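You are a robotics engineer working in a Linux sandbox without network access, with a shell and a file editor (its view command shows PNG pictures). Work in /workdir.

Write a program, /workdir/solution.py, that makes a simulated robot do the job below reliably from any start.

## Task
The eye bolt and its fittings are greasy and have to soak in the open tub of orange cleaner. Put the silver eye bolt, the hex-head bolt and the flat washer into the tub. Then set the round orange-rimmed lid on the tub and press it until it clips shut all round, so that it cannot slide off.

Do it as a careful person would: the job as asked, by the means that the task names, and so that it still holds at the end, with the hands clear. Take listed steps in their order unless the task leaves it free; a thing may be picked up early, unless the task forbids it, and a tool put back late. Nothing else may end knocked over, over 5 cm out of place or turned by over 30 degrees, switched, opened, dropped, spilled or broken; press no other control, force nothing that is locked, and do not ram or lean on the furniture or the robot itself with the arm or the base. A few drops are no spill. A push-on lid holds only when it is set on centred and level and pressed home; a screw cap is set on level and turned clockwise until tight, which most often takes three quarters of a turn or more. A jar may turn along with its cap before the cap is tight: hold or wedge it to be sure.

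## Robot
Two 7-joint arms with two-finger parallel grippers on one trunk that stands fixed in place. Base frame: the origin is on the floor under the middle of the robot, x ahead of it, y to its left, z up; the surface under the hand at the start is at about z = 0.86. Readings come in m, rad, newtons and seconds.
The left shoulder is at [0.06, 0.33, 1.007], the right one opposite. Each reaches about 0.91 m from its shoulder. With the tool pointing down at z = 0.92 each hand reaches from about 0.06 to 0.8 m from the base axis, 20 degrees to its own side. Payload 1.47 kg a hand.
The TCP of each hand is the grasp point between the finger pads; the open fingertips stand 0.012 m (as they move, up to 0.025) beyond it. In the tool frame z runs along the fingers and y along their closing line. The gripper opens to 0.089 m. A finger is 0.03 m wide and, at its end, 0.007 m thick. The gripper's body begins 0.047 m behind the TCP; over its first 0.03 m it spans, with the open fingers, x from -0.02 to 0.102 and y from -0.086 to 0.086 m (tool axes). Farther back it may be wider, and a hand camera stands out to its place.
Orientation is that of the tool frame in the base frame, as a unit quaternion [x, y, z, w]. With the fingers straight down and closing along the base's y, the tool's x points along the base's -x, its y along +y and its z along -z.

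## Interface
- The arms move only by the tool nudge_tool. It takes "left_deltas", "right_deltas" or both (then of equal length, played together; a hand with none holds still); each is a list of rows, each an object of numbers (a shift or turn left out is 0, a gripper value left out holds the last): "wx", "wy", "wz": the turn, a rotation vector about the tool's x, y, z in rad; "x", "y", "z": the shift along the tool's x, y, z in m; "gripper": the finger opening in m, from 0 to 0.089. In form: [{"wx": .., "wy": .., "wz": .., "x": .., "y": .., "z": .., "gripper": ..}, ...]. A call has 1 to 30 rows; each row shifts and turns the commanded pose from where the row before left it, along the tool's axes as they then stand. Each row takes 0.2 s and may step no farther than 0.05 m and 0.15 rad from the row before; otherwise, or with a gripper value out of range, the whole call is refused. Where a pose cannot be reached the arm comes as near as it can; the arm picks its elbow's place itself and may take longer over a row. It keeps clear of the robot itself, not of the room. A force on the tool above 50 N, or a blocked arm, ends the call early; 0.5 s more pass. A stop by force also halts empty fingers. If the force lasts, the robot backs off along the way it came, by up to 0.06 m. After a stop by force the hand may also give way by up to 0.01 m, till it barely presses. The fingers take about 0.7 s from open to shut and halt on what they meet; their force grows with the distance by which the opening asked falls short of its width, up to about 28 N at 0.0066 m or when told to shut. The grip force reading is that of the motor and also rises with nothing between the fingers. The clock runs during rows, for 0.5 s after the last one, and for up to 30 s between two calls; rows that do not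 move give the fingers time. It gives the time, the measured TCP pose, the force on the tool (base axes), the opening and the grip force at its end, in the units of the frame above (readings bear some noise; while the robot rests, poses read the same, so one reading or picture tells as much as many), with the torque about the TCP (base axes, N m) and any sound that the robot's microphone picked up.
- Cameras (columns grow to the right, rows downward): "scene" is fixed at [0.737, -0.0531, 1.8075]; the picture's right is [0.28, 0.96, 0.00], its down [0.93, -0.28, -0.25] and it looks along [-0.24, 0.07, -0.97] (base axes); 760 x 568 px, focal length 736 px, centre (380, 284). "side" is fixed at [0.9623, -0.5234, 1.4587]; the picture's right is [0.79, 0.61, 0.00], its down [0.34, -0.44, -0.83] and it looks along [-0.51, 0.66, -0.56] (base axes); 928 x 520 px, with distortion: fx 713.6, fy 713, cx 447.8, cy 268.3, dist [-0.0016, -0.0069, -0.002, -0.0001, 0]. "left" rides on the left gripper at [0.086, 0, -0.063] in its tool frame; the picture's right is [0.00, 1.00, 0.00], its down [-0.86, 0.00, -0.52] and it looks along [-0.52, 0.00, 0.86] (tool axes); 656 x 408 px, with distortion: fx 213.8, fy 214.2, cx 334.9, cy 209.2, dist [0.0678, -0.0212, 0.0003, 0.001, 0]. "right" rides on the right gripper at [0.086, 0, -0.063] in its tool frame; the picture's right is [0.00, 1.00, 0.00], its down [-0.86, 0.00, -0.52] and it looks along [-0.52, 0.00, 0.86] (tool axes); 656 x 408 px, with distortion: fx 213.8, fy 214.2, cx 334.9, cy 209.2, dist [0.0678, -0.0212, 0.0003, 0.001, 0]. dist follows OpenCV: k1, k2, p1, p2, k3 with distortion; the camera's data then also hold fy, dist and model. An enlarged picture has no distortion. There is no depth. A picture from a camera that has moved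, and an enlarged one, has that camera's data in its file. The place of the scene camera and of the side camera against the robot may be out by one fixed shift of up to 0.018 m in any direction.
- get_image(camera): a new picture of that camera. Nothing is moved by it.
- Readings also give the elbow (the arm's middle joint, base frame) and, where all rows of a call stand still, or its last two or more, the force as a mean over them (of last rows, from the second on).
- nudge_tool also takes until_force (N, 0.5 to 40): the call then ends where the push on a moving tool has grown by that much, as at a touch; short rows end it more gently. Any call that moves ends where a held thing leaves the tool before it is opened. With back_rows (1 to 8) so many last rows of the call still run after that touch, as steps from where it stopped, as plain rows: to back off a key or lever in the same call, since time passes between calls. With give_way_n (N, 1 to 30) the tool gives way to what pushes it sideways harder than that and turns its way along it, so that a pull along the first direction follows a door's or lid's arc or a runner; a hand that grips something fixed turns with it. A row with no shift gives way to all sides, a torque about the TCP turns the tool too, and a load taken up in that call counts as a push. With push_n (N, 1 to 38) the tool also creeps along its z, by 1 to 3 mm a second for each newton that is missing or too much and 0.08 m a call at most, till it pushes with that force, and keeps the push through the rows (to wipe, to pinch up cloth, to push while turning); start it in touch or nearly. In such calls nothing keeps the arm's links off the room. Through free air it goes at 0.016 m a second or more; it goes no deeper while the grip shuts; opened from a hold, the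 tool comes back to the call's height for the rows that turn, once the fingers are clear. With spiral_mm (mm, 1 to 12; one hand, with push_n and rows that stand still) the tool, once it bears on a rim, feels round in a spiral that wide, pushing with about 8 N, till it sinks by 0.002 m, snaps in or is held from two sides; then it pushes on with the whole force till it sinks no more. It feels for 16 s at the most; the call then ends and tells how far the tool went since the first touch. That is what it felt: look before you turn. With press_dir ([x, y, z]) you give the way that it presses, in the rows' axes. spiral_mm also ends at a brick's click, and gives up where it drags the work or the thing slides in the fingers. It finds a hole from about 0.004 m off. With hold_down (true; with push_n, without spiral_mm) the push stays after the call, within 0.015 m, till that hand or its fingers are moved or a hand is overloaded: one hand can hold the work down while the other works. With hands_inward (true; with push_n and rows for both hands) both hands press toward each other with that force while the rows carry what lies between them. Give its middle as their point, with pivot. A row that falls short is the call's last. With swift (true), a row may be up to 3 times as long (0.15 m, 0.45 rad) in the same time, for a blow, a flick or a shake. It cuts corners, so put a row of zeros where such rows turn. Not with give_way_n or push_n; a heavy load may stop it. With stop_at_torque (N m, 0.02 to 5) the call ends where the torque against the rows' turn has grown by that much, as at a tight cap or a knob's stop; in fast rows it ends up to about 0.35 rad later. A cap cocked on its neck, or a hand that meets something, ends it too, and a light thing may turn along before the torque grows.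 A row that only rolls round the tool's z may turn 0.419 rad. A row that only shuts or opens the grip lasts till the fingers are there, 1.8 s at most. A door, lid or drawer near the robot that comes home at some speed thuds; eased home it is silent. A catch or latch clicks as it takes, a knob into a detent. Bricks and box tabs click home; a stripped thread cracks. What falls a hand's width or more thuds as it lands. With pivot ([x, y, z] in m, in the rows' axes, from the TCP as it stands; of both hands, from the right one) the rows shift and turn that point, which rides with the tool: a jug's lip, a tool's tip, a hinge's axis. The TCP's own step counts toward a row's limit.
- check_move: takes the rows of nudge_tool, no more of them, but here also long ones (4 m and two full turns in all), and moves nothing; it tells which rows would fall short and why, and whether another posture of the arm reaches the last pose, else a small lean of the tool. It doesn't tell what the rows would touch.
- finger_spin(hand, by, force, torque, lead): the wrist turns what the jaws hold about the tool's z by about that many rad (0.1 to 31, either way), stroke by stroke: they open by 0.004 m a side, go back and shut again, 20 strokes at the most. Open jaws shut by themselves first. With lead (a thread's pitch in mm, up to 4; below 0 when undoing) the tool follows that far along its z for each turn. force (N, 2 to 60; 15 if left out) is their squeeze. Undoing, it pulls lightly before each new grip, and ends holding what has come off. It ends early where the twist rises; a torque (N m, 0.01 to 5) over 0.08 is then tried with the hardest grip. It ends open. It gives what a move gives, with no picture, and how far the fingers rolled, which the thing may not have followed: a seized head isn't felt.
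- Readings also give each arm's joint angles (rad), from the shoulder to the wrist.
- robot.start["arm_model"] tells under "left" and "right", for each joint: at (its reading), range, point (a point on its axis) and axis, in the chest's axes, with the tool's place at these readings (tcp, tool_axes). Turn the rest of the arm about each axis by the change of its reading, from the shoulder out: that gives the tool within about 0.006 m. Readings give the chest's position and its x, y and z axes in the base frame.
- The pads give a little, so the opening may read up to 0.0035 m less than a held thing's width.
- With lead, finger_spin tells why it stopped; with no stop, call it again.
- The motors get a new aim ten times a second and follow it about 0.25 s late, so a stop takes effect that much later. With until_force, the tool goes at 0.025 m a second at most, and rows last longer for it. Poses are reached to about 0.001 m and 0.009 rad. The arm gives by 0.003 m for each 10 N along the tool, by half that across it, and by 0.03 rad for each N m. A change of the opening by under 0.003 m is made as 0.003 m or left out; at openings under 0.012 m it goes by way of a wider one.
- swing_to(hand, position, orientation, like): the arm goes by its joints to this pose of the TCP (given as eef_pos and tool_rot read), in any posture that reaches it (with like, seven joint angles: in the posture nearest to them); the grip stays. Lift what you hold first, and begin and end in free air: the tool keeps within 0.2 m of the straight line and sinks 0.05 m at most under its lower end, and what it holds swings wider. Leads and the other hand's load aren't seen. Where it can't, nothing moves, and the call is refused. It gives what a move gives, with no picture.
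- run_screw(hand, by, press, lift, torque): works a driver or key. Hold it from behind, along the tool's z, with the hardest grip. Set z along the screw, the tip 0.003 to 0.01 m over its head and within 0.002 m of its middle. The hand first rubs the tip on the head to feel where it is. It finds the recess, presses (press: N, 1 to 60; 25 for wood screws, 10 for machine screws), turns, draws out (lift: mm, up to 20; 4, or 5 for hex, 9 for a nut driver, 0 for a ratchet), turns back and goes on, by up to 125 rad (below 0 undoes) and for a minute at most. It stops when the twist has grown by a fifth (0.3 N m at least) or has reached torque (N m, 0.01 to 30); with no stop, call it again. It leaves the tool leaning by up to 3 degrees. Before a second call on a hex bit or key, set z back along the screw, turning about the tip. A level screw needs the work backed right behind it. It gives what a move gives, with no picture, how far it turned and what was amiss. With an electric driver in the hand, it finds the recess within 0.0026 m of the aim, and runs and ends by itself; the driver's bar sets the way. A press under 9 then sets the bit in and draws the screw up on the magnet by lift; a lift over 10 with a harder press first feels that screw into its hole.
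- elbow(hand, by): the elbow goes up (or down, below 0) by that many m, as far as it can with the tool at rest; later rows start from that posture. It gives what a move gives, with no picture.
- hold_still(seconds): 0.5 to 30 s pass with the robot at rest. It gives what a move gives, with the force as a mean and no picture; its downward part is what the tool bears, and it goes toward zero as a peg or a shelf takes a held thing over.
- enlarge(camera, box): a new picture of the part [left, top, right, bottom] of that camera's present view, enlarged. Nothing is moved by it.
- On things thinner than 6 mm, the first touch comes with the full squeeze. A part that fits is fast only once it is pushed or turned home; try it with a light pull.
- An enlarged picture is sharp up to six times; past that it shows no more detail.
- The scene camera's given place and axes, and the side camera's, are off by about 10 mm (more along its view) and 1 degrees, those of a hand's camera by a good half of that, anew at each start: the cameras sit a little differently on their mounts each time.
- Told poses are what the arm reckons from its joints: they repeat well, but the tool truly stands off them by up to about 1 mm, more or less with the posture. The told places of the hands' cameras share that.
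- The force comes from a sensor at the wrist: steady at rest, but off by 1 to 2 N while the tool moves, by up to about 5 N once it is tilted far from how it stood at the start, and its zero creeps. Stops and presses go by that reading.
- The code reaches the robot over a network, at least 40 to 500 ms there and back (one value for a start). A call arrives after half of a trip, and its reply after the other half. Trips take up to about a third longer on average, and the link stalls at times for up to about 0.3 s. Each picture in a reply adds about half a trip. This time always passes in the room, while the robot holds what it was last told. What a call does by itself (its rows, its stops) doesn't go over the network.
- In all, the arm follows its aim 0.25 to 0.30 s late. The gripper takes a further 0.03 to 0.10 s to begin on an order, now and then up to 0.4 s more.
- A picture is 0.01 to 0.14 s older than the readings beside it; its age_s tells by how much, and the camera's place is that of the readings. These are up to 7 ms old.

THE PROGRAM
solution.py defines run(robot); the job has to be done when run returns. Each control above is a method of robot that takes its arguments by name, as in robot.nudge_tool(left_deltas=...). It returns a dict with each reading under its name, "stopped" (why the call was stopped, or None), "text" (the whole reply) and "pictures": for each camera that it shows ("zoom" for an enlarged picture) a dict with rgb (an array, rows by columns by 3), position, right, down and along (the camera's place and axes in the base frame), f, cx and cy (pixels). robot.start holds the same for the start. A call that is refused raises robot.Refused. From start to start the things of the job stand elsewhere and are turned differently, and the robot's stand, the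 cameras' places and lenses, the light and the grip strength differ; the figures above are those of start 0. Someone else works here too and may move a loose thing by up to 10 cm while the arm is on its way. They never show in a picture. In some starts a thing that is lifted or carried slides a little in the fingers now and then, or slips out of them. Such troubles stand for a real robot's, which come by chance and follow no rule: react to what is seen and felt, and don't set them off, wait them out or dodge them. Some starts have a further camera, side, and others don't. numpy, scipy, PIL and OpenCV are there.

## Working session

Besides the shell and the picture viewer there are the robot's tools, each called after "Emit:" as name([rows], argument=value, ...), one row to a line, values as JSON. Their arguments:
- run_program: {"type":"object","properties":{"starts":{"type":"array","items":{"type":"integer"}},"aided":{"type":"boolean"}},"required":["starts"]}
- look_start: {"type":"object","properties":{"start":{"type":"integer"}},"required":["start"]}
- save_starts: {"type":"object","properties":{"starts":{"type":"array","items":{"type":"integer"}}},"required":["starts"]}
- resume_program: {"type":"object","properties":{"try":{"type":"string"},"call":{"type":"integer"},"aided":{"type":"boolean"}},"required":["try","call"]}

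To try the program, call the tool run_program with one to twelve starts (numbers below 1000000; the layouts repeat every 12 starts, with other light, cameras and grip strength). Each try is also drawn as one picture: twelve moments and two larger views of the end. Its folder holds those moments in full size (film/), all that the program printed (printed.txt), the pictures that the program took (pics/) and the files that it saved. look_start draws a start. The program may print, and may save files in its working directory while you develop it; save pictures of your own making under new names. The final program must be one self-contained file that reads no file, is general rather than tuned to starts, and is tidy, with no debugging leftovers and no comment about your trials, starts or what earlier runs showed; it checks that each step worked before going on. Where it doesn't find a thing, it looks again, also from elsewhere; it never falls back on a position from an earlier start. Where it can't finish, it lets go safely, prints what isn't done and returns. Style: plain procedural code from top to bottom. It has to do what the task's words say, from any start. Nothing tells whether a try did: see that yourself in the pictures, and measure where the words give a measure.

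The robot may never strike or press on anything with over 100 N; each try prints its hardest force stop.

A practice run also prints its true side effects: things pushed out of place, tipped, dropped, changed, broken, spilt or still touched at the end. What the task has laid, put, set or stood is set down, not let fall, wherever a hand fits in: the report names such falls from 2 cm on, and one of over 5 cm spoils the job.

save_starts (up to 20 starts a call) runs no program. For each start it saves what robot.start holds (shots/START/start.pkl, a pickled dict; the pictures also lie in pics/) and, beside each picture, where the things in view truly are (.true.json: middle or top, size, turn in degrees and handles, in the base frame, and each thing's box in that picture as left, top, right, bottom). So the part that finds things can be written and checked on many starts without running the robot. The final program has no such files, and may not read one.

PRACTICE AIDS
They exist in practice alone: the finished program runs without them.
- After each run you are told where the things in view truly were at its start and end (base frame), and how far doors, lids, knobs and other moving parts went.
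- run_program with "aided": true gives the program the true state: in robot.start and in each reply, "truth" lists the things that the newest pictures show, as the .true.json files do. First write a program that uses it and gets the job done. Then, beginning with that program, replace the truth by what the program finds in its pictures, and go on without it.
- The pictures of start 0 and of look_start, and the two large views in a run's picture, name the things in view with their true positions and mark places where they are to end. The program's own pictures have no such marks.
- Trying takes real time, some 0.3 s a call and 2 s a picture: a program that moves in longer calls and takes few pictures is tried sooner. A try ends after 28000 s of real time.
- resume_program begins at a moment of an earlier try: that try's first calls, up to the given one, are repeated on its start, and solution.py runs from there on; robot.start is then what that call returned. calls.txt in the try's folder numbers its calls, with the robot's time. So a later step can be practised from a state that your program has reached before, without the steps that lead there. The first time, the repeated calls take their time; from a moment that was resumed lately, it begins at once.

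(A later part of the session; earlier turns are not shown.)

```bash
cd /workdir; ls runs | tail -30; ls runs/058_start336; wc -l dev/src/*; tail -80 runs/058_start336/log.txt
```

```text
051_start323
052_start317
053_start317
054_start324
054_start325
054_start326
054_start327
054_start328
054_start329
054_start330
054_start331
054_start332
054_start333
054_start334
054_start335
055_start334
056_start317
057_start334
058_start336
058_start337
058_start338
058_start339
058_start340
058_start341
058_start342
058_start343
058_start344
058_start345
058_start346
058_start347
calls.txt
film
film.png
log.txt
pics
printed.txt
solution.py
   96 dev/src/a_head.py
  149 dev/src/b_vision.py
   49 dev/src/b_zcircle.py
  216 dev/src/c_motion.py
  165 dev/src/d_look.py
  330 dev/src/e_parts.py
  320 dev/src/f_lid.py
   34 dev/src/g_run.py
 1359 total
close_look l eye bolt [1.47] [0.6357, 0.0851, 0.864] err [-0.3 -1.9] 
plan_pinch ['left', 3.456, 0.0]
close_look l eye bolt [1.42] [0.6358, 0.0866, 0.864] err [-0.2 -0.4] 
feel_down ('left', True, [0.626, 0.0833, 0.8851], 'tip z 0.8601')
pinch (True, 'left', 0.0076, 22.3, 160.7, 64)
plan_drop ([0.7604, -0.0556, 0.9286], -28.809, 30.0, 'part z', 0.901)
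close_look l tub [0.53] [0.7631, -0.0568, 0.9481] err [-0.9 -0.8] 
close_look l tub [0.7] [0.7629, -0.0568, 0.948] err [-1.1 -0.8] 
drop ('in', [0.767, -0.052, 0.868], 182.4, 73)
close_look l bolt [1.48, 0.3] [0.6199, -0.0136, 0.867] err [-2.1  0.4] 
plan_pinch ['right', 0.838, 0.349]
close_look r bolt [1.19] [0.6193, -0.0156, 0.867] err [-2.7 -1.6] 
feel_down ('right', True, [0.6163, -0.0197, 0.8882], 'tip z 0.8596')
pinch (True, 'right', 0.0096, 25.0, 262.9, 92)
plan_drop ([0.7493, -0.0628, 0.9234], 21.239, 15.0, 'part z', 0.901)
close_look r tub [0.8] [0.7631, -0.057, 0.9494] err [-0.9 -1. ] 
close_look r tub [0.92] [0.7632, -0.0569, 0.9495] err [-0.8 -0.9] 
drop ('in', [0.758, -0.065, 0.875], 281.4, 101)
close_look l washer [1.89, 0.11] [0.7847, 0.134, 0.862] err [-0.3 -1. ] 
plan_pinch ['left', 5.934, 0.262]
close_look l washer [1.86] [0.7848, 0.1341, 0.862] err [-0.2 -0.9] 
feel_down ('left', True, [0.791, 0.1316, 0.8872], 'tip z 0.8598')
pinch (True, 'left', 0.0236, 26.2, 321.5, 119)
plan_drop ([0.774, -0.0603, 0.9305], -28.823, 35.0, 'part z', 0.904)
close_look l tub MISS [0.6] true [0.764, -0.056, 0.905]
close_look l tub MISS [0.59] true [0.764, -0.056, 0.905]
   [126] nudge_tool stopped in row 3 (left hand): the held thing left the tool; the comman thud 
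A thing has slipped out of the fingers.
move ('FAILED', {'left': ([0.7276, -0.0374, 1.0908], [0.7311, -0.0398, 1.0858], [0.042, 0.897, 1.059, 0.89, -0.913, 1.143, 0.316])})
close_look l tub MISS [0.39, 0.33] true [0.764, -0.056, 0.905]
close_look l tub [1.22] [0.7632, -0.0569, 0.948] err [-0.8 -0.9] 
plan_drop ([0.7741, -0.0603, 0.9305], -28.821, 35.0, 'part z', 0.904)
holds (0.016, 0.1)
drop ('out', [0.787, -0.074, 0.869], 333.1, 131)
holds (0.016, 0.1)
close_look l washer MISS [0.14, 0.1] true [0.787, -0.074, 0.869]
close_look l washer MISS [0.85] true [0.787, -0.074, 0.869]
close_look l washer MISS [1.14, 0.11] true [0.787, -0.074, 0.869]
close_look l washer MISS [1.11] true [0.787, -0.074, 0.869]
close_look r washer MISS [0.19, 0.15] true [0.787, -0.074, 0.869]
close_look l washer MISS [0.16, 0.15] true [0.787, -0.074, 0.869]
close_look r washer MISS [0.2, 0.18] true [0.787, -0.074, 0.869]
close_look r washer MISS [0.13, 0.05] true [0.787, -0.074, 0.869]
close_look r washer MISS [0.28, 0.13] true [0.787, -0.074, 0.869]
close_look r washer MISS [0.82] true [0.787, -0.074, 0.869]
close_look l washer MISS [0.16, 0.12] true [0.787, -0.074, 0.869]
close_look r washer MISS [0.24, 0.03] true [0.787, -0.074, 0.869]
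close_look l washer MISS [0.23, 0.08] true [0.787, -0.074, 0.869]
close_look r washer MISS [0.17, 0.13] true [0.787, -0.074, 0.869]
close_look l washer MISS [0.12, 0.07] true [0.787, -0.074, 0.869]
close_look r washer MISS [0.06, 0.04] true [0.787, -0.074, 0.869]
close_look l washer MISS [0.11, 0.07] true [0.787, -0.074, 0.869]
close_look l washer MISS [0.16, 0.1] true [0.787, -0.074, 0.869]
close_look l washer MISS [0.1, 0.07] true [0.787, -0.074, 0.869]
close_look r washer MISS [0.08, 0.05] true [0.787, -0.074, 0.869]
close_look r washer MISS [0.13, 0.08] true [0.787, -0.074, 0.869]
close_look l eye bolt MISS [0.14, 0.11] true [0.767, -0.052, 0.868]
close_look r bolt MISS [0.24, 0.2] true [0.758, -0.064, 0.875]
close_look l washer MISS [0.14, 0.1] true [0.787, -0.074, 0.869]
close_look l washer MISS [0.84] true [0.787, -0.074, 0.869]
close_look l washer MISS [1.13, 0.11] true [0.787, -0.074, 0.869]
close_look l washer MISS [1.11] true [0.787, -0.074, 0.869]
close_look r washer MISS [0.2, 0.14] true [0.787, -0.074, 0.869]
close_look l washer MISS [0.19, 0.13] true [0.787, -0.074, 0.869]
close_look r washer MISS [0.21, 0.16] true [0.787, -0.074, 0.869]
close_look r washer MISS [0.12, 0.06] true [0.787, -0.074, 0.869]
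close_look r washer MISS [0.29, 0.13] true [0.787, -0.074, 0.869]
close_look l washer MISS [0.19, 0.11] true [0.787, -0.074, 0.869]
close_look r washer MISS [0.25, 0.05] true [0.787, -0.074, 0.869]
close_look l washer MISS [0.22, 0.08] true [0.787, -0.074, 0.869]
close_look r washer MISS [0.17, 0.09] true [0.787, -0.074, 0.869]
close_look l washer MISS [0.13, 0.08] true [0.787, -0.074, 0.869]
close_look r washer MISS [0.07, 0.05] true [0.787, -0.074, 0.869]
close_look l washer MISS [0.1, 0.07] true [0.787, -0.074, 0.869]
close_look l washer MISS [0.15, 0.1] true [0.787, -0.074, 0.869]
close_look l washer MISS [0.08, 0.08] true [0.787, -0.074, 0.869]
close_look r washer MISS [0.09, 0.03] true [0.787, -0.074, 0.869]
close_look r washer MISS [0.12, 0.1] true [0.787, -0.074, 0.869]
Stopped because a part could not be found or picked up. Not done: washer into the tub, lid onto the tub, lid clipped shut.
calls 293
```

```bash
cd /workdir; cat dev/src/a_head.py dev/src/c_motion.py dev/src/d_look.py
```

```text
"""Put the eye bolt, the hex-head bolt and the washer into the tub and clip the lid on.

Things are found by their outlines, first in the fixed cameras and then from close by with the
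hand cameras. The lid is wider than a gripper opens, so it is carried between both hands.
Lengths are in m, angles in rad, places in the base frame.
"""
from functools import lru_cache
from itertools import product
from types import SimpleNamespace

import cv2
import numpy as np
from scipy import fft
from scipy.ndimage import gaussian_filter1d, map_coordinates
from scipy.optimize import least_squares
from scipy.spatial import cKDTree
from scipy.spatial.transform import Rotation

HANDS = ("left", "right")
SHOULDER = {"left": np.array([0.06, 0.33, 1.007]), "right": np.array([0.06, -0.33, 1.007])}
CAMERA_PLACE = np.array([0.086, 0.0, -0.063])       # of a hand camera, in the tool frame
CAMERA_AXIS = np.array([-0.517, 0.0, 0.856])
OPEN, VIEW_OPENING = 0.089, 0.06
GUARD = 4.0                                         # N at which a move near the things is ended
MOST_ROLL = 2.55                                    # of the wrist, from the camera facing away from the shoulder
NOWHERE = -1000.0                                   # pixel coordinate of what a camera cannot show
UP = np.array([0.0, 0.0, 1.0])

BENCH = 0.86
TUB_RADIUS, RIM_RADIUS, FOOT_RADIUS, TUB_HEIGHT = 0.055, 0.0543, 0.047, 0.089
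LID_RADIUS, LABEL_RADIUS, LABEL_HEIGHT = 0.059, 0.042, 0.0075
RIM = BENCH + TUB_HEIGHT
THREAD_PITCH = 0.0015
CIRCLE = {"lid": LABEL_RADIUS, "tub": RIM_RADIUS}
TRAVEL = RIM + 0.07                                 # TCP height at which a hand clears all on the bench

# Outlines from above, about each thing's middle, with the head or the eye toward +x.
# circles: (x, radius); bars: (x from, x to, half width); height: of the outline over the bench;
# size: half the length; far, close: the least match that is worth a close look, and that counts in one.
THINGS = {
    "eye bolt": dict(circles=[(0.0265, 0.016), (0.0265, 0.008)], bars=[(-0.0425, 0.012, 0.004)],
                     height=0.004, size=0.043, far=0.8, close=1.0),
    "bolt": dict(circles=[], bars=[(-0.029, 0.022, 0.005), (0.022, 0.029, 0.0095)],
                 height=0.007, size=0.03, far=0.8, close=1.15),
    "washer": dict(circles=[(0.0, 0.012), (0.0, 0.0064)], bars=[], height=0.002, size=0.012, far=0.9, close=1.4),
    "lid": dict(circles=[(0.0, LID_RADIUS), (0.0, LABEL_RADIUS)], bars=[], height=LABEL_HEIGHT, size=0.059, far=0.6),
    "tub": dict(circles=[(0.0, TUB_RADIUS)], bars=[], height=TUB_HEIGHT, size=0.055, far=0.5),
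}

# at: where along its x a part is pinched; width: its width there; opening: that of the fingers round it;
# gap: how far over the bench the edge of a leaning finger may be there.
PARTS = {
    "eye bolt": dict(at=-0.011, width=0.008, opening=0.03, gap=0.002),
    "bolt": dict(at=-0.005, width=0.01, opening=0.032, gap=0.003),
    "washer": dict(at=0.0, width=0.024, opening=0.04, gap=0.0007),
}

# The lid is squeezed between the two fingers of one hand (the fork) and one fingertip of the other (the thumb).
FORK_OPENING, THUMB_OPENING = 0.055, 0.04
SQUEEZE = 7.0
SEAT_HEIGHT = 0.004                                 # of the label over the rim when the lid sits on the tub

# Distance, wrist roll, and the side to which the camera is aimed past the lid (0: straight at it).
CALIBRATION_VIEWS = ((0.24, 1.4, 0), (0.28, 0.4, 2.0), (0.24, 0, 0), (0.34, 0, 0), (0.28, -0.4, -2.0), (0.24, -1.4, 0))


class GiveUp(Exception):
    """The job cannot be carried on."""


# ---------------------------------------------------------------- geometry

def wrap(angle):
    return (angle + np.pi) % (2 * np.pi) - np.pi


def heading(angle):
    """Level unit vector, or vectors, at this angle."""
    return np.stack([np.cos(angle), np.sin(angle), np.zeros_like(angle, dtype=float)], -1)


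def turn(vector):
    return Rotation.from_rotvec(vector).as_matrix()


def turn_between(axes, goal_axes):
    return Rotation.from_matrix(goal_axes @ axes.T).as_rotvec()


def level_distance(a, b):
    return np.linalg.norm((np.asarray(a) - b)[..., :2], axis=-1)


def at_height(place, z):
    return np.array([place[0], place[1], z])


# ---------------------------------------------------------------- the hands and their moves

def tool_axes(yaw, lean=(0.0, 0.0)):
    """Tool frame with its x (the camera's side) at yaw and the fingers leaning toward lean."""
    c, s = np.cos(yaw), np.sin(yaw)
    return turn([lean[1], -lean[0], 0]) @ np.array([[c, s, 0], [s, -c, 0], [0, 0, -1.0]])


def yaw_and_lean(axes):
    lean = axes[:2, 2] / np.sinc(np.arccos(np.clip(-axes[2, 2], -1, 1)) / np.pi)
    x = turn([-lean[1], lean[0], 0]) @ axes[:, 0]
    return np.arctan2(x[1], x[0]), lean


def bearing(hand, place):
    d = place - SHOULDER[hand]
    return np.arctan2(d[..., 1], d[..., 0])


def wrist_roll(hand, place, axes):
    return wrap(yaw_and_lean(axes)[0] - bearing(hand, place))


def spare_reach(hand, place, axes):
    """How much farther the arm could stretch at this pose; below 0 where it is out of reach."""
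    d = place - 0.2465 * axes[..., 2] - SHOULDER[hand]
    along = (d * axes[..., 2]).sum(-1)
    return 0.64 - np.hypot(np.sqrt(np.maximum((d * d).sum(-1) - along ** 2, 0)) - 0.076, along)


def tip_length(width):
    """How far the fingertips stand beyond the TCP at this opening."""
    return np.sqrt(0.055 ** 2 - (width / 2 - 0.009) ** 2) - 0.0298


def hull_points(sections, spacing=0.006):
    """Points on a solid given by rectangular sections (z, x from, x to, y from, y to)."""
    points = []
    for a, b in zip(np.array(sections), np.array(sections[1:])):
        for z, x0, x1, y0, y1 in np.linspace(a, b, int(np.abs(b - a).max() / spacing) + 2):
            xs, ys = (np.linspace(p, q, int(abs(q - p) / spacing) + 2) for p, q in ((x0, x1), (y0, y1)))
            points += [(x, y, z) for x in xs for y in ys if x in (x0, x1) or y in (y0, y1)]
    return np.array(points)


def hand_pieces(width):
    """Points on the two fingers, the body and the camera, in the tool frame."""
    tip, y = tip_length(width), width / 2
    pad = hull_points([(tip - back, -0.0155, 0.0155, y, y + 0.0065) for back in (0, 0.04)])
    links = hull_points([(tip - back, -0.008, 0.008, y + inner, y + outer) for back, inner, outer in (
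        (0.009, 0.006, 0.0135), (0.046, 0.0, 0.018), (0.058, 0.0, 0.035), (0.061, 0.0, 0.052), (0.072, 0.0, 0.052))])
    body = hull_points([(-0.047, -0.025, 0.025, -0.052, 0.052), (-0.08, -0.037, 0.037, -0.052, 0.052),
                        (-0.085, -0.06, 0.045, -0.052, 0.052), (-0.13, -0.06, 0.05, -0.052, 0.052),
                        (-0.25, -0.05, 0.05, -0.05, 0.05)], 0.012)
    camera = hull_points([(z, 0.072, 0.111, -0.022, 0.022) for z in (-0.06, -0.11)], 0.012)
    finger = np.vstack([pad, links])
    return finger, finger * [1, -1, 1], body, camera


def hand_points(width):
    return np.vstack(hand_pieces(width))


def room_from_tub(points, tub):
    """The least distance of points from the tub, taken as solid."""
    return np.maximum(level_distance(points, tub) - TUB_RADIUS, points[..., 2] - RIM).min(-1)


def pose(bot, hand):
    return np.array(bot.now[hand + "_eef_pos"]), Rotation.from_quat(bot.now[hand + "_tool_rot"]).as_matrix()


def opening(bot, hand):
    return bot.now[hand + "_width"]


def make_row(axes, by, rotation=np.zeros(3)):
    """A row for a shift and a turn that are given in base axes."""
    return dict(zip(("x", "y", "z", "wx", "wy", "wz"), map(float, [*axes.T @ by, *axes.T @ rotation])))


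def slipped(bot):
    return "left the tool" in str(bot.now["stopped"])


def play(bot, rows, **options):
    """Play the rows of one hand or both; False if something ended them early."""
    for first in range(0, len(next(iter(rows.values()))), 30):
        deltas = {hand + "_deltas": own[first:first + 30] for hand, own in rows.items()}
        bot.now = bot.robot.nudge_tool(**deltas, **options)
        bot.heard_snap |= "snap" in str(bot.now.get("heard"))
        if slipped(bot):
            print("A thing has slipped out of the fingers.")
        if bot.now["stopped"]:
            return False
    return True


def rows_to(bot, goals, step):
    """Rows that take hands straight to their goal poses, turning each wrist the way that it can go."""
    ways = {}
    for hand, (place, axes) in goals.items():
        start, start_axes = pose(bot, hand)
        (yaw, lean), (_, goal_lean) = yaw_and_lean(start_axes), yaw_and_lean(axes)
        joint = bot.now[hand + "_joint angles"][6] * (1 if hand == "left" else -1)
        roll = joint + wrap(wrist_roll(hand, start, start_axes) - joint)
        twist = wrist_roll(hand, place, axes) - roll + bearing(hand, place) - bearing(hand, start)
        ways[hand] = np.r_[start, yaw, lean], np.r_[place - start, twist, goal_lean - lean]
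    count = 1 + int(max(max(np.linalg.norm(way[:3]) / step, (abs(way[3]) + np.linalg.norm(way[4:])) / 0.14)
                        for _, way in ways.values()))
    rows = {}
    for hand, (start, way) in ways.items():
        frames = [tool_axes(at[3], at[4:]) for at in np.linspace(start, start + way, count + 1)]
        rows[hand] = [make_row(a, way[:3] / count, turn_between(a, b)) for a, b in zip(frames, frames[1:])]
    return rows


def move(bot, goals, step=0.04, within=0.003, **options):
    """Take hands straight to their goal poses; False if one was stopped or did not get there."""
    for _ in range(3):
        if not play(bot, rows_to(bot, goals, step), **options):
            return False
        if all(np.linalg.norm(pose(bot, hand)[0] - place) < within
               and np.linalg.norm(turn_between(pose(bot, hand)[1], axes)) < 0.02
               for hand, (place, axes) in goals.items()):
            return True
    return False


def shift(bot, hand, by, step=0.02, **options):
    """Shift one hand; False if something ended the move early."""
    count = int(np.linalg.norm(by) / step) + 1
    return play(bot, {hand: [make_row(pose(bot, hand)[1], by / count)] * count}, **options)


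def feel_down(bot, hand, depth, force=2.0):
    """Lower the hand gently by depth at most; True if it met something."""
    return not shift(bot, hand, -depth * UP, 0.001, until_force=force)


def grip(bot, hand, width):
    play(bot, {hand: [{"gripper": float(width)}] * 3})


def above(hand, place, axes, height=TRAVEL):
    """This pose raised to at least height, and drawn toward the shoulder as far as reach demands."""
    place = at_height(place, max(place[2], height))
    while spare_reach(hand, place, axes) < 0 and level_distance(place, SHOULDER[hand]) > 0.2:
        place = place - 0.003 * heading(bearing(hand, place))
    return place, axes


def rise(bot, hands, height=TRAVEL):
    goals = {hand: above(hand, *pose(bot, hand), height) for hand in hands if pose(bot, hand)[0][2] < height - 0.01}
    return not goals or move(bot, goals, 0.02, 0.008)


def open_hands(bot):
    rise(bot, HANDS)
    for hand in HANDS:
        if opening(bot, hand) < OPEN - 0.005:
            grip(bot, hand, OPEN)


def swing(bot, hand, place, axes):
    """Take a hand to high above this pose by its joints, into a posture that is far from their ends."""
    place, axes = above(hand, place, axes, TRAVEL + 0.07)
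    side = 1 if hand == "left" else -1
    like = [-side * bearing(hand, place), 0.4, 0, 1.4, 0, 1.3, side * wrist_roll(hand, place, axes)]
    if not rise(bot, [hand], TRAVEL + 0.07):
        return False
    try:
        bot.now = bot.robot.swing_to(hand=hand, position=place.tolist(), like=[float(v) for v in like],
                                     orientation=Rotation.from_matrix(axes).as_quat().tolist())
    except bot.robot.Refused:
        return False
    return not bot.now["stopped"]


def travel(bot, goals):
    """Take hands over everything on the bench to above their goals, and any other hand out of the way."""
    idle = {hand: rest_pose(hand) for hand in HANDS
            if hand not in goals and np.linalg.norm(pose(bot, hand)[0] - rest_pose(hand)[0]) > 0.03}
    if not rise(bot, HANDS):
        return False
    for stage, within in ((idle, 0.02), ({hand: above(hand, *goal) for hand, goal in goals.items()}, 0.003)):
        if stage and not move(bot, stage, within=within):
            if slipped(bot):
                return False
            if not (all(swing(bot, hand, *goal) for hand, goal in stage.items()) and move(bot, stage, within=within)):
                return False
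    return True


def rest_pose(hand):
    side = 1 if hand == "left" else -1
    return np.array([0.25, 0.58 * side, 1.15]), tool_axes(0.9 * side)


def nearer_hand(place):
    return min(HANDS, key=lambda hand: level_distance(place, SHOULDER[hand]))


def view_pose(hand, place, distance, roll=0.0):
    """A pose from which the hand's camera looks at place from about this far."""
    outward = bearing(hand, place)
    least = np.clip(1.8 * (level_distance(place, SHOULDER[hand]) - 0.3), 0, 0.5) * np.cos(roll) ** 2
    for lean in np.arange(least, 1.1, 0.04):
        axes = tool_axes(outward + roll, lean * heading(outward))
        tcp = place - axes @ (distance * CAMERA_AXIS + CAMERA_PLACE)
        tcp[2] = max(tcp[2], TRAVEL)
        if spare_reach(hand, tcp, axes) > 0.005:
            break
    return above(hand, tcp, axes)


# ---------------------------------------------------------------- looking

def hand_picture(bot, hand, centre=None, half=None, covers=()):
    """A picture of the hand's camera, enlarged to half round centre if these are given.

    Its camera data are corrected by the calibration. What the hands hide, and any further
    sets of points in covers, is marked as hidden.
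    """
    place, axes = pose(bot, hand)
    if centre is None:
        picture = bot.robot.get_image(camera=hand)["pictures"][hand]
    else:
        first, (first_place, first_axes) = bot.first[hand]
        border = centre + half * heading(np.arange(16) * np.pi / 8)
        pixels = project(first, (border - place) @ axes @ first_axes.T + first_place)
        size = first["rgb"].shape[1::-1]
        low, high = pixels.min(0).clip(0, np.subtract(size, 24)), pixels.max(0).clip(24, size)
        box = [int(v) for v in (*low, *np.maximum(high, low + 24))]
        picture = bot.robot.enlarge(camera=hand, box=box)["pictures"]["zoom"]
    mount = bot.mount.get(hand, np.zeros(6))
    rotation = axes @ turn(mount[3:]) @ axes.T
    picture = {**picture, "position": picture["position"] + axes @ mount[:3],
               **{key: rotation @ picture[key] for key in ("right", "down", "along")}}
    for each in HANDS:
        at, frame = pose(bot, each)
        pieces = hand_pieces(opening(bot, each))[:2 if each == hand else 4]
        covers = [*covers, *(at + piece @ frame.T for piece in pieces)]
    hidden = np.zeros(picture["rgb"].shape[:2], np.uint8)
    for points in covers:
        pixels = project(picture, points)
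        pixels = pixels[pixels[:, 0] != NOWHERE]
        if len(pixels):
            cv2.fillConvexPoly(hidden, cv2.convexHull(pixels.astype(np.int32)), 1)
    picture["hidden"] = cv2.dilate(hidden, np.ones((int(0.03 * picture["f"]) | 1,) * 2, np.uint8))
    return picture


def cylinder(centre, *sections):
    """Points round centre on level circles, each given as (height, radius)."""
    ring = heading(np.arange(36) * np.pi / 18)
    return np.vstack([at_height(centre, z) + radius * ring for z, radius in sections])


def close_look(bot, hand, name, near, base=BENCH, covers=()):
    """The thing's place and angle if an enlarged picture shows it within 0.03 m of near, else None."""
    thing = THINGS[name]
    if name in PARTS:
        covers = [cylinder(bot.places["tub"], (BENCH, FOOT_RADIUS), (RIM, TUB_RADIUS))]
    picture = hand_picture(bot, hand, at_height(near, base + thing["height"]), thing["size"] + 0.03, covers)
    for score, place, angle in match(picture, name, near, 0.03, 0.0007 if name in PARTS else 0.001, base)[:1]:
        if name in PARTS:
            score += thread_score(picture, place, angle) if name == "bolt" else 0
            return SimpleNamespace(place=place, angle=angle) if score > thing["close"] else None
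        circle = fit_circle(picture, name, place)
        if circle and abs(circle[0][2] - place[2]) < 0.025:
            return SimpleNamespace(place=circle[0], angle=0.0, tilt=circle[1], picture=picture)
    return None


def look(bot, hand, name, near, base=BENCH):
    """Look for a thing from where the hand is: first at near, then round about. None if it isn't seen."""
    seen = close_look(bot, hand, name, near, base)
    if not seen:
        for score, place, _ in match(hand_picture(bot, hand), name, near, 0.18, 0.0012, base):
            if not seen and score > THINGS[name]["far"] and level_distance(place, SHOULDER[hand]) > 0.17:
                seen = close_look(bot, hand, name, place, base)
    if seen:
        bot.places[name] = seen.place
        bot.homes.setdefault(name, seen.place)
    return seen


def clear_view(bot, hand, place, distance):
    """The view pose from which the tub hides least of the bench round place."""
    def hidden(view):
        camera = view[0] + view[1] @ CAMERA_PLACE
        sights = np.linspace(cylinder(place, (BENCH, 0.015), (BENCH, 0.04)), camera, 30, axis=1)
        return (room_from_tub(sights, bot.places["tub"]) < 0).sum()

    return min((view_pose(hand, place, distance, roll) for roll in (0, 0.8, -0.8, 1.5, -1.5, 2.1, -2.1)), key=hidden)


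def guesses(bot, name, hands_busy, thorough):
    """Places worth a close look, with the distance to look from: the last known, the fixed cameras' best, a sweep."""
    if name in bot.places:
        yield bot.places[name], 0.24
    if not hands_busy:
        travel(bot, {})
    middle, half = (bot.places["tub"], 0.4) if "tub" in bot.places else (np.array([0.5, 0.0, BENCH]), 0.75)
    for camera in ("scene", "side"):
        if camera in bot.robot.start["pictures"]:
            picture = bot.robot.get_image(camera=camera)["pictures"][camera]
            for score, place, _ in match(picture, name, middle, half, 0.0014 if name in PARTS else 0.002):
                if score > THINGS[name]["far"] + (0 if thorough else 0.25):
                    yield place, 0.24
    if thorough and name in PARTS:
        for place in middle + 0.09 * heading(np.arange(5) * 2 * np.pi / 5):
            yield place, 0.24
    sweep = [np.array([x, y, BENCH]) for x in (0.35, 0.55, 0.75, 0.9) for y in np.arange(-0.6, 0.81, 0.2)]
    for place in sorted(sweep, key=lambda p: level_distance(p, middle)):
        if thorough and level_distance(place, middle) < half:
            yield place, 0.32


def search(bot, name, hand=None, skip=(), thorough=True):
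    """Look about till a hand's camera shows the thing from close by, other than as seen in skip; None if it never does.

    With hand, only that hand is moved.
    """
    for place, distance in guesses(bot, name, hand is not None, thorough):
        viewer = hand or nearer_hand(place)
        if place[0] > 0.15 and level_distance(place, SHOULDER[viewer]) < 0.95:
            place = at_height(place, BENCH + THINGS[name]["height"])
            view = clear_view(bot, viewer, place, distance) if name in PARTS else view_pose(viewer, place, distance)
            seen = travel(bot, {viewer: view}) and look(bot, viewer, name, place)
            if seen and all(level_distance(seen.place, other.place) > 0.025 for other in skip):
                return seen
    return None


def find(bot, name, hand=None):
    seen = search(bot, name, hand)
    if not seen:
        raise GiveUp(f"the {name} was not found")
    return seen


def fit_mount(views):
    """The shift and turn of a hand's camera on its mount that make all views show one and the same level label.

    Each view may be off a little by itself, as the arm's poses are. None if the views don't agree.
    """
    def misfit(values):
        mount, centre, slack = values[:6], values[6:9], values[9:].reshape(-1, 5)
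        edges = [circle_misfit(origin + axes @ mount[:3], sights @ (axes @ turn(mount[3:]) @ axes.T).T,
                               "lid", centre + own[:3], np.r_[own[3:], 0]) / 0.0001
                 for (origin, sights, axes, _), own in zip(views, slack)]
        return np.concatenate([*edges, mount / np.repeat([0.006, 0.012], 3),
                               [(centre[2] - BENCH - LABEL_HEIGHT) / 0.001],
                               (slack / [0.0004, 0.0004, 0.0004, 0.0015, 0.0015]).ravel()])

    guess = np.r_[np.zeros(6), views[0][3], np.zeros(5 * len(views))]
    fit = least_squares(misfit, guess, loss="soft_l1", f_scale=2, x_scale=0.001)
    return fit.x[:6] if np.abs(fit.fun[-5 * len(views):]).max() < 4 else None


def calibrate(bot, hand):
    """Find how the hand's camera truly sits, from several views of the lid's label."""
    for _ in range(3):
        views = []
        for distance, roll, aside in CALIBRATION_VIEWS:
            lid = bot.places["lid"]
            aim = lid + (0.14 * heading(bearing(hand, lid) + roll + aside) if aside else 0)
            seen = travel(bot, {hand: view_pose(hand, aim, distance, roll)}) and look(bot, hand, "lid", lid)
            if seen:
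                sights = trace(seen.picture, "lid", seen.place, seen.tilt, 0.002)
                views.append((seen.picture["position"], sights, pose(bot, hand)[1], seen.place))
        mount = fit_mount(views) if len(views) >= 5 else None
        if mount is not None:
            bot.mount[hand] = mount
            return
        find(bot, "lid")
    raise GiveUp(f"the {hand} camera could not be calibrated")
```

```bash
cd /workdir; cat dev/src/e_parts.py dev/src/g_run.py
```

```text
# ---------------------------------------------------------------- the three parts

def pinch_pose(name, seen, yaw, lean):
    """The pose with the open fingertips on the bench on both sides of the part.

    A leaning finger comes down to the bench with one corner only, so that corner is put by the part.
    """
    axes = tool_axes(yaw, lean * heading(yaw))
    corner = axes @ [-0.0155 if lean >= 0 else 0.0155, 0, tip_length(PARTS[name]["opening"])]
    inset = min(0.0155, PARTS[name]["gap"] / np.tan(abs(lean) + 1e-6) - 0.0015)
    spot = at_height(seen.place, BENCH) + PARTS[name]["at"] * heading(seen.angle)
    return spot - (inset if lean >= 0 else -inset) * heading(yaw) - corner, axes


def held_points(name, seen, yaw, lean):
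    """Points on the part in the tool frame, once the shutting fingers have turned it into line with them."""
    place, axes = pinch_pose(name, seen, yaw, lean)
    x, y, _ = outline(name)
    angle = seen.angle + wrap(2 * (yaw - seen.angle)) / 2
    edge = np.stack([x - PARTS[name]["at"], y, 0 * x], -1)[::3] @ turn(angle * UP).T
    spot = seen.place + PARTS[name]["at"] * heading(seen.angle)
    return (np.vstack([edge + at_height(spot, z) for z in (BENCH, BENCH + 2 * THINGS[name]["height"])]) - place) @ axes


def room_on_way_down(bot, hand, place, axes, points):
    """How near these points of the hand come to the tub as it goes down to this pose."""
    way = np.linspace(place, above(hand, place, axes)[0], 6)
    return room_from_tub(way[:, None] + points @ axes.T, bot.places["tub"]).min()


def plan_pinch(bot, name, seen, tried):
    """The hand, yaw and lean that suit the pinch and the way into the tub, unlike those tried in vain; or None."""
    points, ways = hand_points(PARTS[name]["opening"]), {}
    for hand, skew, lean in product(HANDS, np.radians(np.arange(0, 360, 10)), np.radians(np.arange(-45, 46, 5))):
        yaw, askew = seen.angle + skew, abs(wrap(2 * skew)) / 2 if THINGS[name]["bars"] else 0
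        place, axes = pinch_pose(name, seen, yaw, lean)
        roll = abs(wrist_roll(hand, place, axes))
        if askew > 0.55 or roll > MOST_ROLL or spare_reach(hand, place + 0.01 * UP, axes) < 0.003:
            continue
        cost = abs(lean) + 2 * askew + 0.05 * roll ** 2
        cost += sum(0.5 for other, angle in tried if other == hand and abs(wrap(angle - yaw)) < 0.3)
        kind = (hand, np.cos(skew) > 0, int(lean / 0.17)) if THINGS[name]["bars"] else hand
        least = ways.get(kind, [np.inf])[0]
        if cost < least:
            room = room_on_way_down(bot, hand, place, axes, points)
            cost += 30 * max(0.015 - room, 0)
            if room > 0.003 and cost < least:
                ways[kind] = cost, hand, yaw, lean
    best, least = None, np.inf
    for cost, hand, yaw, lean in sorted(ways.values()):
        way_in = cost < least and plan_drop(bot, hand, name, held_points(name, seen, yaw, lean))
        if way_in and cost + 60 * max(way_in.height - RIM + 0.048, 0) < least:
            best, least = (hand, yaw, lean), cost + 60 * max(way_in.height - RIM + 0.048, 0)
    return best


def holds(bot, hand, name):
    """Whether the fingers, told to shut narrower than the part, stand at its width."""
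    return abs(opening(bot, hand) - PARTS[name]["width"]) < 0.004


def high_pose(hand, name, place, axes):
    """The pose for carrying a part, straight over this one, and leaning more if reach demands it.

    It is so high that the part clears the tub even if it has swung down between the fingers.
    """
    height, (yaw, lean) = max(TRAVEL, RIM + 0.02 + 2 * THINGS[name]["size"]), yaw_and_lean(axes)
    for more in np.arange(0, 0.7, 0.02):
        leaning = tool_axes(yaw, lean + more * heading(bearing(hand, place))[:2])
        high = at_height(place + tip_length(0) * (axes - leaning)[:, 2], height)
        if spare_reach(hand, high, leaning) > 0.003:
            break
    return high, leaning


def lift_part(bot, hand, name):
    """Take the held part straight up to where it is carried; False if it is then no longer held."""
    place, axes = high_pose(hand, name, *pose(bot, hand))
    if pose(bot, hand)[0][2] < place[2] - 0.005:
        move(bot, {hand: (place, axes)}, 0.02, 0.005)
    return holds(bot, hand, name)


def carry_part(bot, hand, name, place, axes):
    """Take the held part to high over this pose; False if it did not get there."""
    return (lift_part(bot, hand, name) and travel(bot, {hand: high_pose(hand, name, place, axes)})
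            and holds(bot, hand, name))


def hover_over(bot, hand, place, axes):
    """Bring the hand to a little above this pose; False if it did not get there."""
    way = above(hand, place, axes)[0] - place
    return (travel(bot, {hand: (place, axes)})
            and move(bot, {hand: (place + way * 0.055 / way[2], axes)}, 0.01, until_force=GUARD))


def pinch(bot, hand, name, place, axes):
    """Go down from above this pose till the fingertips bear lightly on the bench, pinch the part and lift it."""
    part = PARTS[name]
    grip(bot, hand, part["opening"])
    if not (shift(bot, hand, place + 0.025 * UP - pose(bot, hand)[0], 0.01, until_force=GUARD)
            and move(bot, {hand: (place + 0.02 * UP, axes)}, 0.01, 0.0015)
            and feel_down(bot, hand, 0.028) and pose(bot, hand)[0][2] - place[2] < 0.003):
        return False
    shift(bot, hand, at_height(place - pose(bot, hand)[0], -0.004))
    widths = np.linspace(part["opening"], part["width"] - 0.008, 6).clip(0)
    play(bot, {hand: [{"gripper": float(width)} for width in (*widths, widths[-1], widths[-1], widths[-1])]})
    if holds(bot, hand, name):
        shift(bot, hand, 0.016 * UP, 0.003)
    if holds(bot, hand, name) and lift_part(bot, hand, name):
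        return True
    grip(bot, hand, part["opening"])
    return False


def set_down(bot, hand, name, place, axes):
    """Lay the held part on the bench at the pose where it was pinched."""
    if carry_part(bot, hand, name, place, axes):
        move(bot, {hand: (place + 0.015 * UP, axes)}, 0.005, until_force=GUARD)
    feel_down(bot, hand, pose(bot, hand)[0][2] - place[2] + 0.005)
    grip(bot, hand, PARTS[name]["opening"])


def fingertip_pose(spot, yaw, lean):
    """The pose with the lowest edge of the shut fingers on spot."""
    axes = tool_axes(yaw, lean * heading(yaw))
    return spot - axes @ [-0.0155 * np.sign(lean), 0, tip_length(0)], axes


def press_pose(hand, spot):
    """The pose, leaning as little as reach allows, with the shut fingers' lowest edge on spot."""
    outward = bearing(hand, spot)
    for lean in np.radians(np.arange(0, 50, 5)):
        place, axes = fingertip_pose(spot, outward, lean)
        if spare_reach(hand, place + 0.012 * UP, axes) > 0.005:
            break
    return place, axes


def slide(bot, hand, place, axes, by):
    """Put the shut fingertips lightly on what lies under this pose and draw it along."""
    grip(bot, hand, 0.0)
    if (hover_over(bot, hand, place, axes) and move(bot, {hand: (place + 0.025 * UP, axes)}, 0.01, until_force=GUARD)
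            and feel_down(bot, hand, 0.04)):
        shift(bot, hand, np.zeros(3), push_n=4.0, press_dir=(axes.T @ -UP).tolist())
        shift(bot, hand, by, 0.002, push_n=4.0, press_dir=(axes.T @ -UP).tolist())
        shift(bot, hand, 0.02 * UP, 0.005)
    open_hands(bot)


def drag(bot, name, seen):
    """Draw a thing toward where it was first seen, with a fingertip on it; False if no hand can get at it."""
    tub, circles = bot.places["tub"], THINGS[name]["circles"]
    spot = seen.place + 0.004 * UP + (circles[0][0] * heading(seen.angle) if circles else 0)
    ways = 0.05 * heading(np.radians(np.arange(0, 360, 15)))
    ends = seen.place + ways
    stretch = np.minimum(*(level_distance(ends, SHOULDER[hand]) for hand in HANDS)).clip(0.68)
    clearance = level_distance(spot + ways, tub).clip(0, 0.13)
    by = ways[np.argmin(level_distance(ends, bot.homes[name]) + stretch - 1.5 * clearance)]
    points, plans = hand_points(0.0), []
    for hand, yaw, lean in product(HANDS, np.radians(np.arange(0, 360, 15)), np.radians(np.arange(-45, 46, 15))):
        place, axes = fingertip_pose(spot, yaw, lean)
        roll = abs(wrist_roll(hand, place, axes))
        if roll < MOST_ROLL and spare_reach(hand, np.array([place + 0.02 * UP, place + by]), axes).min() > 0.003:
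            room = min(room_on_way_down(bot, hand, end, axes, points) for end in (place, place + by))
            if room > 0.003:
                plans.append((abs(lean) + 0.05 * roll ** 2 + 30 * max(0.015 - room, 0), hand, yaw, lean))
    if plans:
        _, hand, yaw, lean = min(plans)
        slide(bot, hand, *fingertip_pose(spot, yaw, lean), by)
        bot.places[name] = seen.place + by
    return bool(plans)


def pull_tub(bot, by):
    """Take the tub by its wall and slide it over the bench; False if it is then not seen to have followed."""
    tub = find(bot, "tub").place
    hand = nearer_hand(tub)
    aside = heading(bearing(hand, tub) + (np.pi / 2 if hand == "left" else -np.pi / 2))
    wall = tub + (RIM_RADIUS - 0.002) * aside - 0.015 * UP
    axes = press_pose(hand, max(tub, tub + by, key=lambda end: level_distance(end, SHOULDER[hand])))[1]
    goal = {hand: (wall - tip_length(0) * axes[:, 2], axes)}
    grip(bot, hand, 0.03)
    if travel(bot, goal) and move(bot, goal, 0.005, until_force=GUARD):
        grip(bot, hand, 0.0)
        shift(bot, hand, by, 0.003, until_force=2 * GUARD)
        grip(bot, hand, 0.03)
        bot.places["tub"] = tub + pose(bot, hand)[0] - goal[hand][0]
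    open_hands(bot)
    moved = at_height(find(bot, "tub").place - tub, 0)
    bot.tub_pulled += moved
    return np.linalg.norm(moved) > np.linalg.norm(by) / 2


def make_room(bot, name, seen):
    """Drag a part that cannot be pinched where it lies, or else pull the tub off it; False if neither can be done."""
    away = at_height(bot.places["tub"] - seen.place, 0)
    gap = np.linalg.norm(away)
    return drag(bot, name, seen) or (gap < 0.135 and pull_tub(bot, 0.038 * away / gap))


def plan_drop(bot, hand, name, held):
    """The pose that brings the part deepest into the tub, beside what is in it; None if there is none.

    entry is the TCP's height with all just clear of the rim, height that of the part when it is let go.
    """
    tub, outward = bot.places["tub"], bearing(hand, bot.places["tub"])
    points = hand_points(PARTS[name]["width"] + 0.006)
    points = np.vstack([held, points[points[:, 2] > -0.1]])
    ticks = np.arange(-0.032, 0.033, 0.004)
    offsets = np.array([(x, y, 0) for x in ticks for y in ticks if np.hypot(x, y) < 0.033])
    best, least = None, np.inf
    for roll, lean in product(np.radians(np.arange(-90, 91, 15)), np.radians(np.arange(0, 56, 5))):
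        axes = tool_axes(outward + roll, lean * heading(outward))
        middle = axes @ held.mean(0)
        solid = points @ axes.T
        tcp = at_height(tub - middle, 0) + offsets
        entry = RIM + 0.014 - solid[:, 2].min()
        reachable = spare_reach(hand, tcp + entry * UP, axes) > 0.003
        if not reachable.any():
            continue
        tcp = tcp[reachable]
        radius = level_distance(tcp[:, None] + solid, tub)
        ground = np.interp(radius, [0.042, 0.0485, 0.0486], [BENCH + 0.005, RIM, RIM + 0.004])
        tcp[:, 2] = (ground - solid[:, 2]).max(1)
        cost = tcp[:, 2] + middle[2] + 0.002 * abs(roll) + 0.01 * lean + 0.05 * level_distance(tcp + middle, tub)
        if len(bot.in_tub):
            gaps = cKDTree(bot.in_tub).query((tcp[:, None] + solid[:len(held) // 2] - tub)[..., :2])[0].min(1)
            cost += 0.012 * (1 - gaps / 0.004).clip(0)
        if cost.min() < least:
            place, least = tcp[cost.argmin()], cost.min()
            best = SimpleNamespace(place=place, axes=axes, entry=entry, height=place[2] + middle[2])
    return best if best and best.height < RIM - 0.02 else None


def drop(bot, hand, name, held):
    """Lower the held part into the tub and let go of it there.

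    Gives "in" if it surely went in, "lost" if it left the hand over the tub in some other way, else "out".
    """
    blocked = 0
    for _ in range(6):
        tub, way_in = bot.places["tub"], plan_drop(bot, hand, name, held)
        if not way_in or blocked == 2 or not holds(bot, hand, name):
            break
        place, axes, entry = way_in.place, way_in.axes, way_in.entry
        if not (carry_part(bot, hand, name, place, axes)
                and move(bot, {hand: (at_height(place, entry), axes)}, 0.01, 0.0015, until_force=GUARD)):
            continue
        seen = look(bot, hand, "tub", tub) or search(bot, "tub", hand)
        if not seen or level_distance(pose(bot, hand)[0], place) > 0.003 or level_distance(seen.place, tub) > 0.004:
            continue
        place = place + at_height(seen.place - tub, 0)
        if move(bot, {hand: (at_height(place, entry), axes)}, 0.01, 0.0015):
            shift(bot, hand, (place[2] - entry) * UP, 0.003, until_force=3.0)
        inside = holds(bot, hand, name) and pose(bot, hand)[0][2] < place[2] + 0.012
        if inside:
            shift(bot, hand, 0.0005 * UP)
            grip(bot, hand, PARTS[name]["width"] + 0.006)
            bot.in_tub = np.vstack([bot.in_tub, (place + held @ axes.T - seen.place)[:, :2]])
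        shift(bot, hand, (entry - pose(bot, hand)[0][2]) * UP, 0.01)
        if inside:
            after = look(bot, hand, "tub", seen.place) or find(bot, "tub")
            return "in" if level_distance(after.place, seen.place) < 0.01 else "lost"
        blocked += 1
    over_tub = level_distance(pose(bot, hand)[0], bot.places["tub"]) < TUB_RADIUS + 0.045
    return "lost" if over_tub and not holds(bot, hand, name) else "out"


def put_in_tub(bot, name):
    """Take the part to the tub if it is found on the bench, and note in bot.fate how that ended.

    A find must show a second time from just above. One that doesn't is passed over, unless it lies
    where the part is to be expected; then it is tried from other sides, and at last drawn into the open.
    """
    tried, doubtful = [], []
    for _ in range(16):
        open_hands(bot)
        found = search(bot, name, skip=doubtful, thorough=bot.fate[name] != "in")
        if not found:
            return
        way = len(tried) < 3 and plan_pinch(bot, name, found, tried)
        if not way:
            bot.fate[name], tried = "out", []
            if make_room(bot, name, found):
                continue
            break
        hand, yaw, lean = way
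        source = pinch_pose(name, found, yaw, lean)
        roomy = room_on_way_down(bot, hand, *source, hand_points(VIEW_OPENING)) > 0.005
        grip(bot, hand, VIEW_OPENING if roomy else PARTS[name]["opening"])
        if not hover_over(bot, hand, *source):
            tried.append((hand, yaw))
            find(bot, "tub")
            continue
        seen = look(bot, hand, name, found.place)
        if not seen and level_distance(found.place, np.array([bot.homes[name], bot.places["tub"]])).min() > 0.13:
            doubtful.append(found)
        elif not seen:
            tried.append((hand, yaw))
        elif level_distance(seen.place, found.place) < 0.01:
            bot.fate[name], source = "out", pinch_pose(name, seen, yaw, lean)
            tried.append((hand, yaw))
            if pinch(bot, hand, name, *source):
                bot.fate[name], tried, doubtful = drop(bot, hand, name, held_points(name, seen, yaw, lean)), [], []
                if bot.fate[name] == "in":
                    return
                if holds(bot, hand, name):
                    print(f"The {name} does not go into the tub as it is held, so it is laid down and taken anew.")
                    set_down(bot, hand, name, *source)
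    bot.fate[name] = "out"


def fill_tub(bot):
    """Put the three parts into the tub, then look the bench over once more for each.

    The cleaner hides what is in it, so a part that was lost over the tub counts as in if it is found nowhere else.
    """
    for name in (*PARTS, *PARTS):
        put_in_tub(bot, name)
        open_hands(bot)
        if np.linalg.norm(bot.tub_pulled) > 0.015:
            pull_tub(bot, -bot.tub_pulled)
    for name, fate in bot.fate.items():
        if fate == "lost":
            print(f"The {name} left the hand over the tub and is nowhere on the bench, so it is taken to be in it.")
    if "out" in bot.fate.values():
        raise GiveUp("a part could not be found or picked up")



# ---------------------------------------------------------------- the job

def run(robot):
    bot = SimpleNamespace(
        robot=robot,
        now=robot.start,                            # the newest readings
        first={},                                   # a whole picture of each hand's camera, with the hand's pose
        mount={},                                   # how each hand's camera truly sits
        homes={},                                   # where each thing was first seen
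        places={},                                  # where it was last seen
        fate=dict.fromkeys(PARTS, "out"),
        in_tub=np.zeros((0, 2)),                    # outlines of the parts put in, about the tub's middle
        tub_pulled=np.zeros(3),                     # how far the tub has been slid aside
        heard_snap=False)
    for hand in HANDS:
        bot.first[hand] = robot.start["pictures"][hand], pose(bot, hand)
    lid_steps = ["lid onto the tub", "lid clipped shut"]
    try:
        find(bot, "tub")
        find(bot, "lid")
        for hand in HANDS:
            calibrate(bot, hand)
        find(bot, "tub")
        fill_tub(bot)
        put_lid_on(bot)
        lid_steps.pop(0)
        clip_lid(bot)
        print("The three parts are in the tub and the lid is clipped shut.")
    except (GiveUp, robot.Refused) as trouble:
        part_steps = [f"{name} into the tub" for name, fate in bot.fate.items() if fate == "out"]
        print(f"Stopped because {trouble}. Not done: {', '.join(part_steps + lid_steps)}.")
    travel(bot, {})
```

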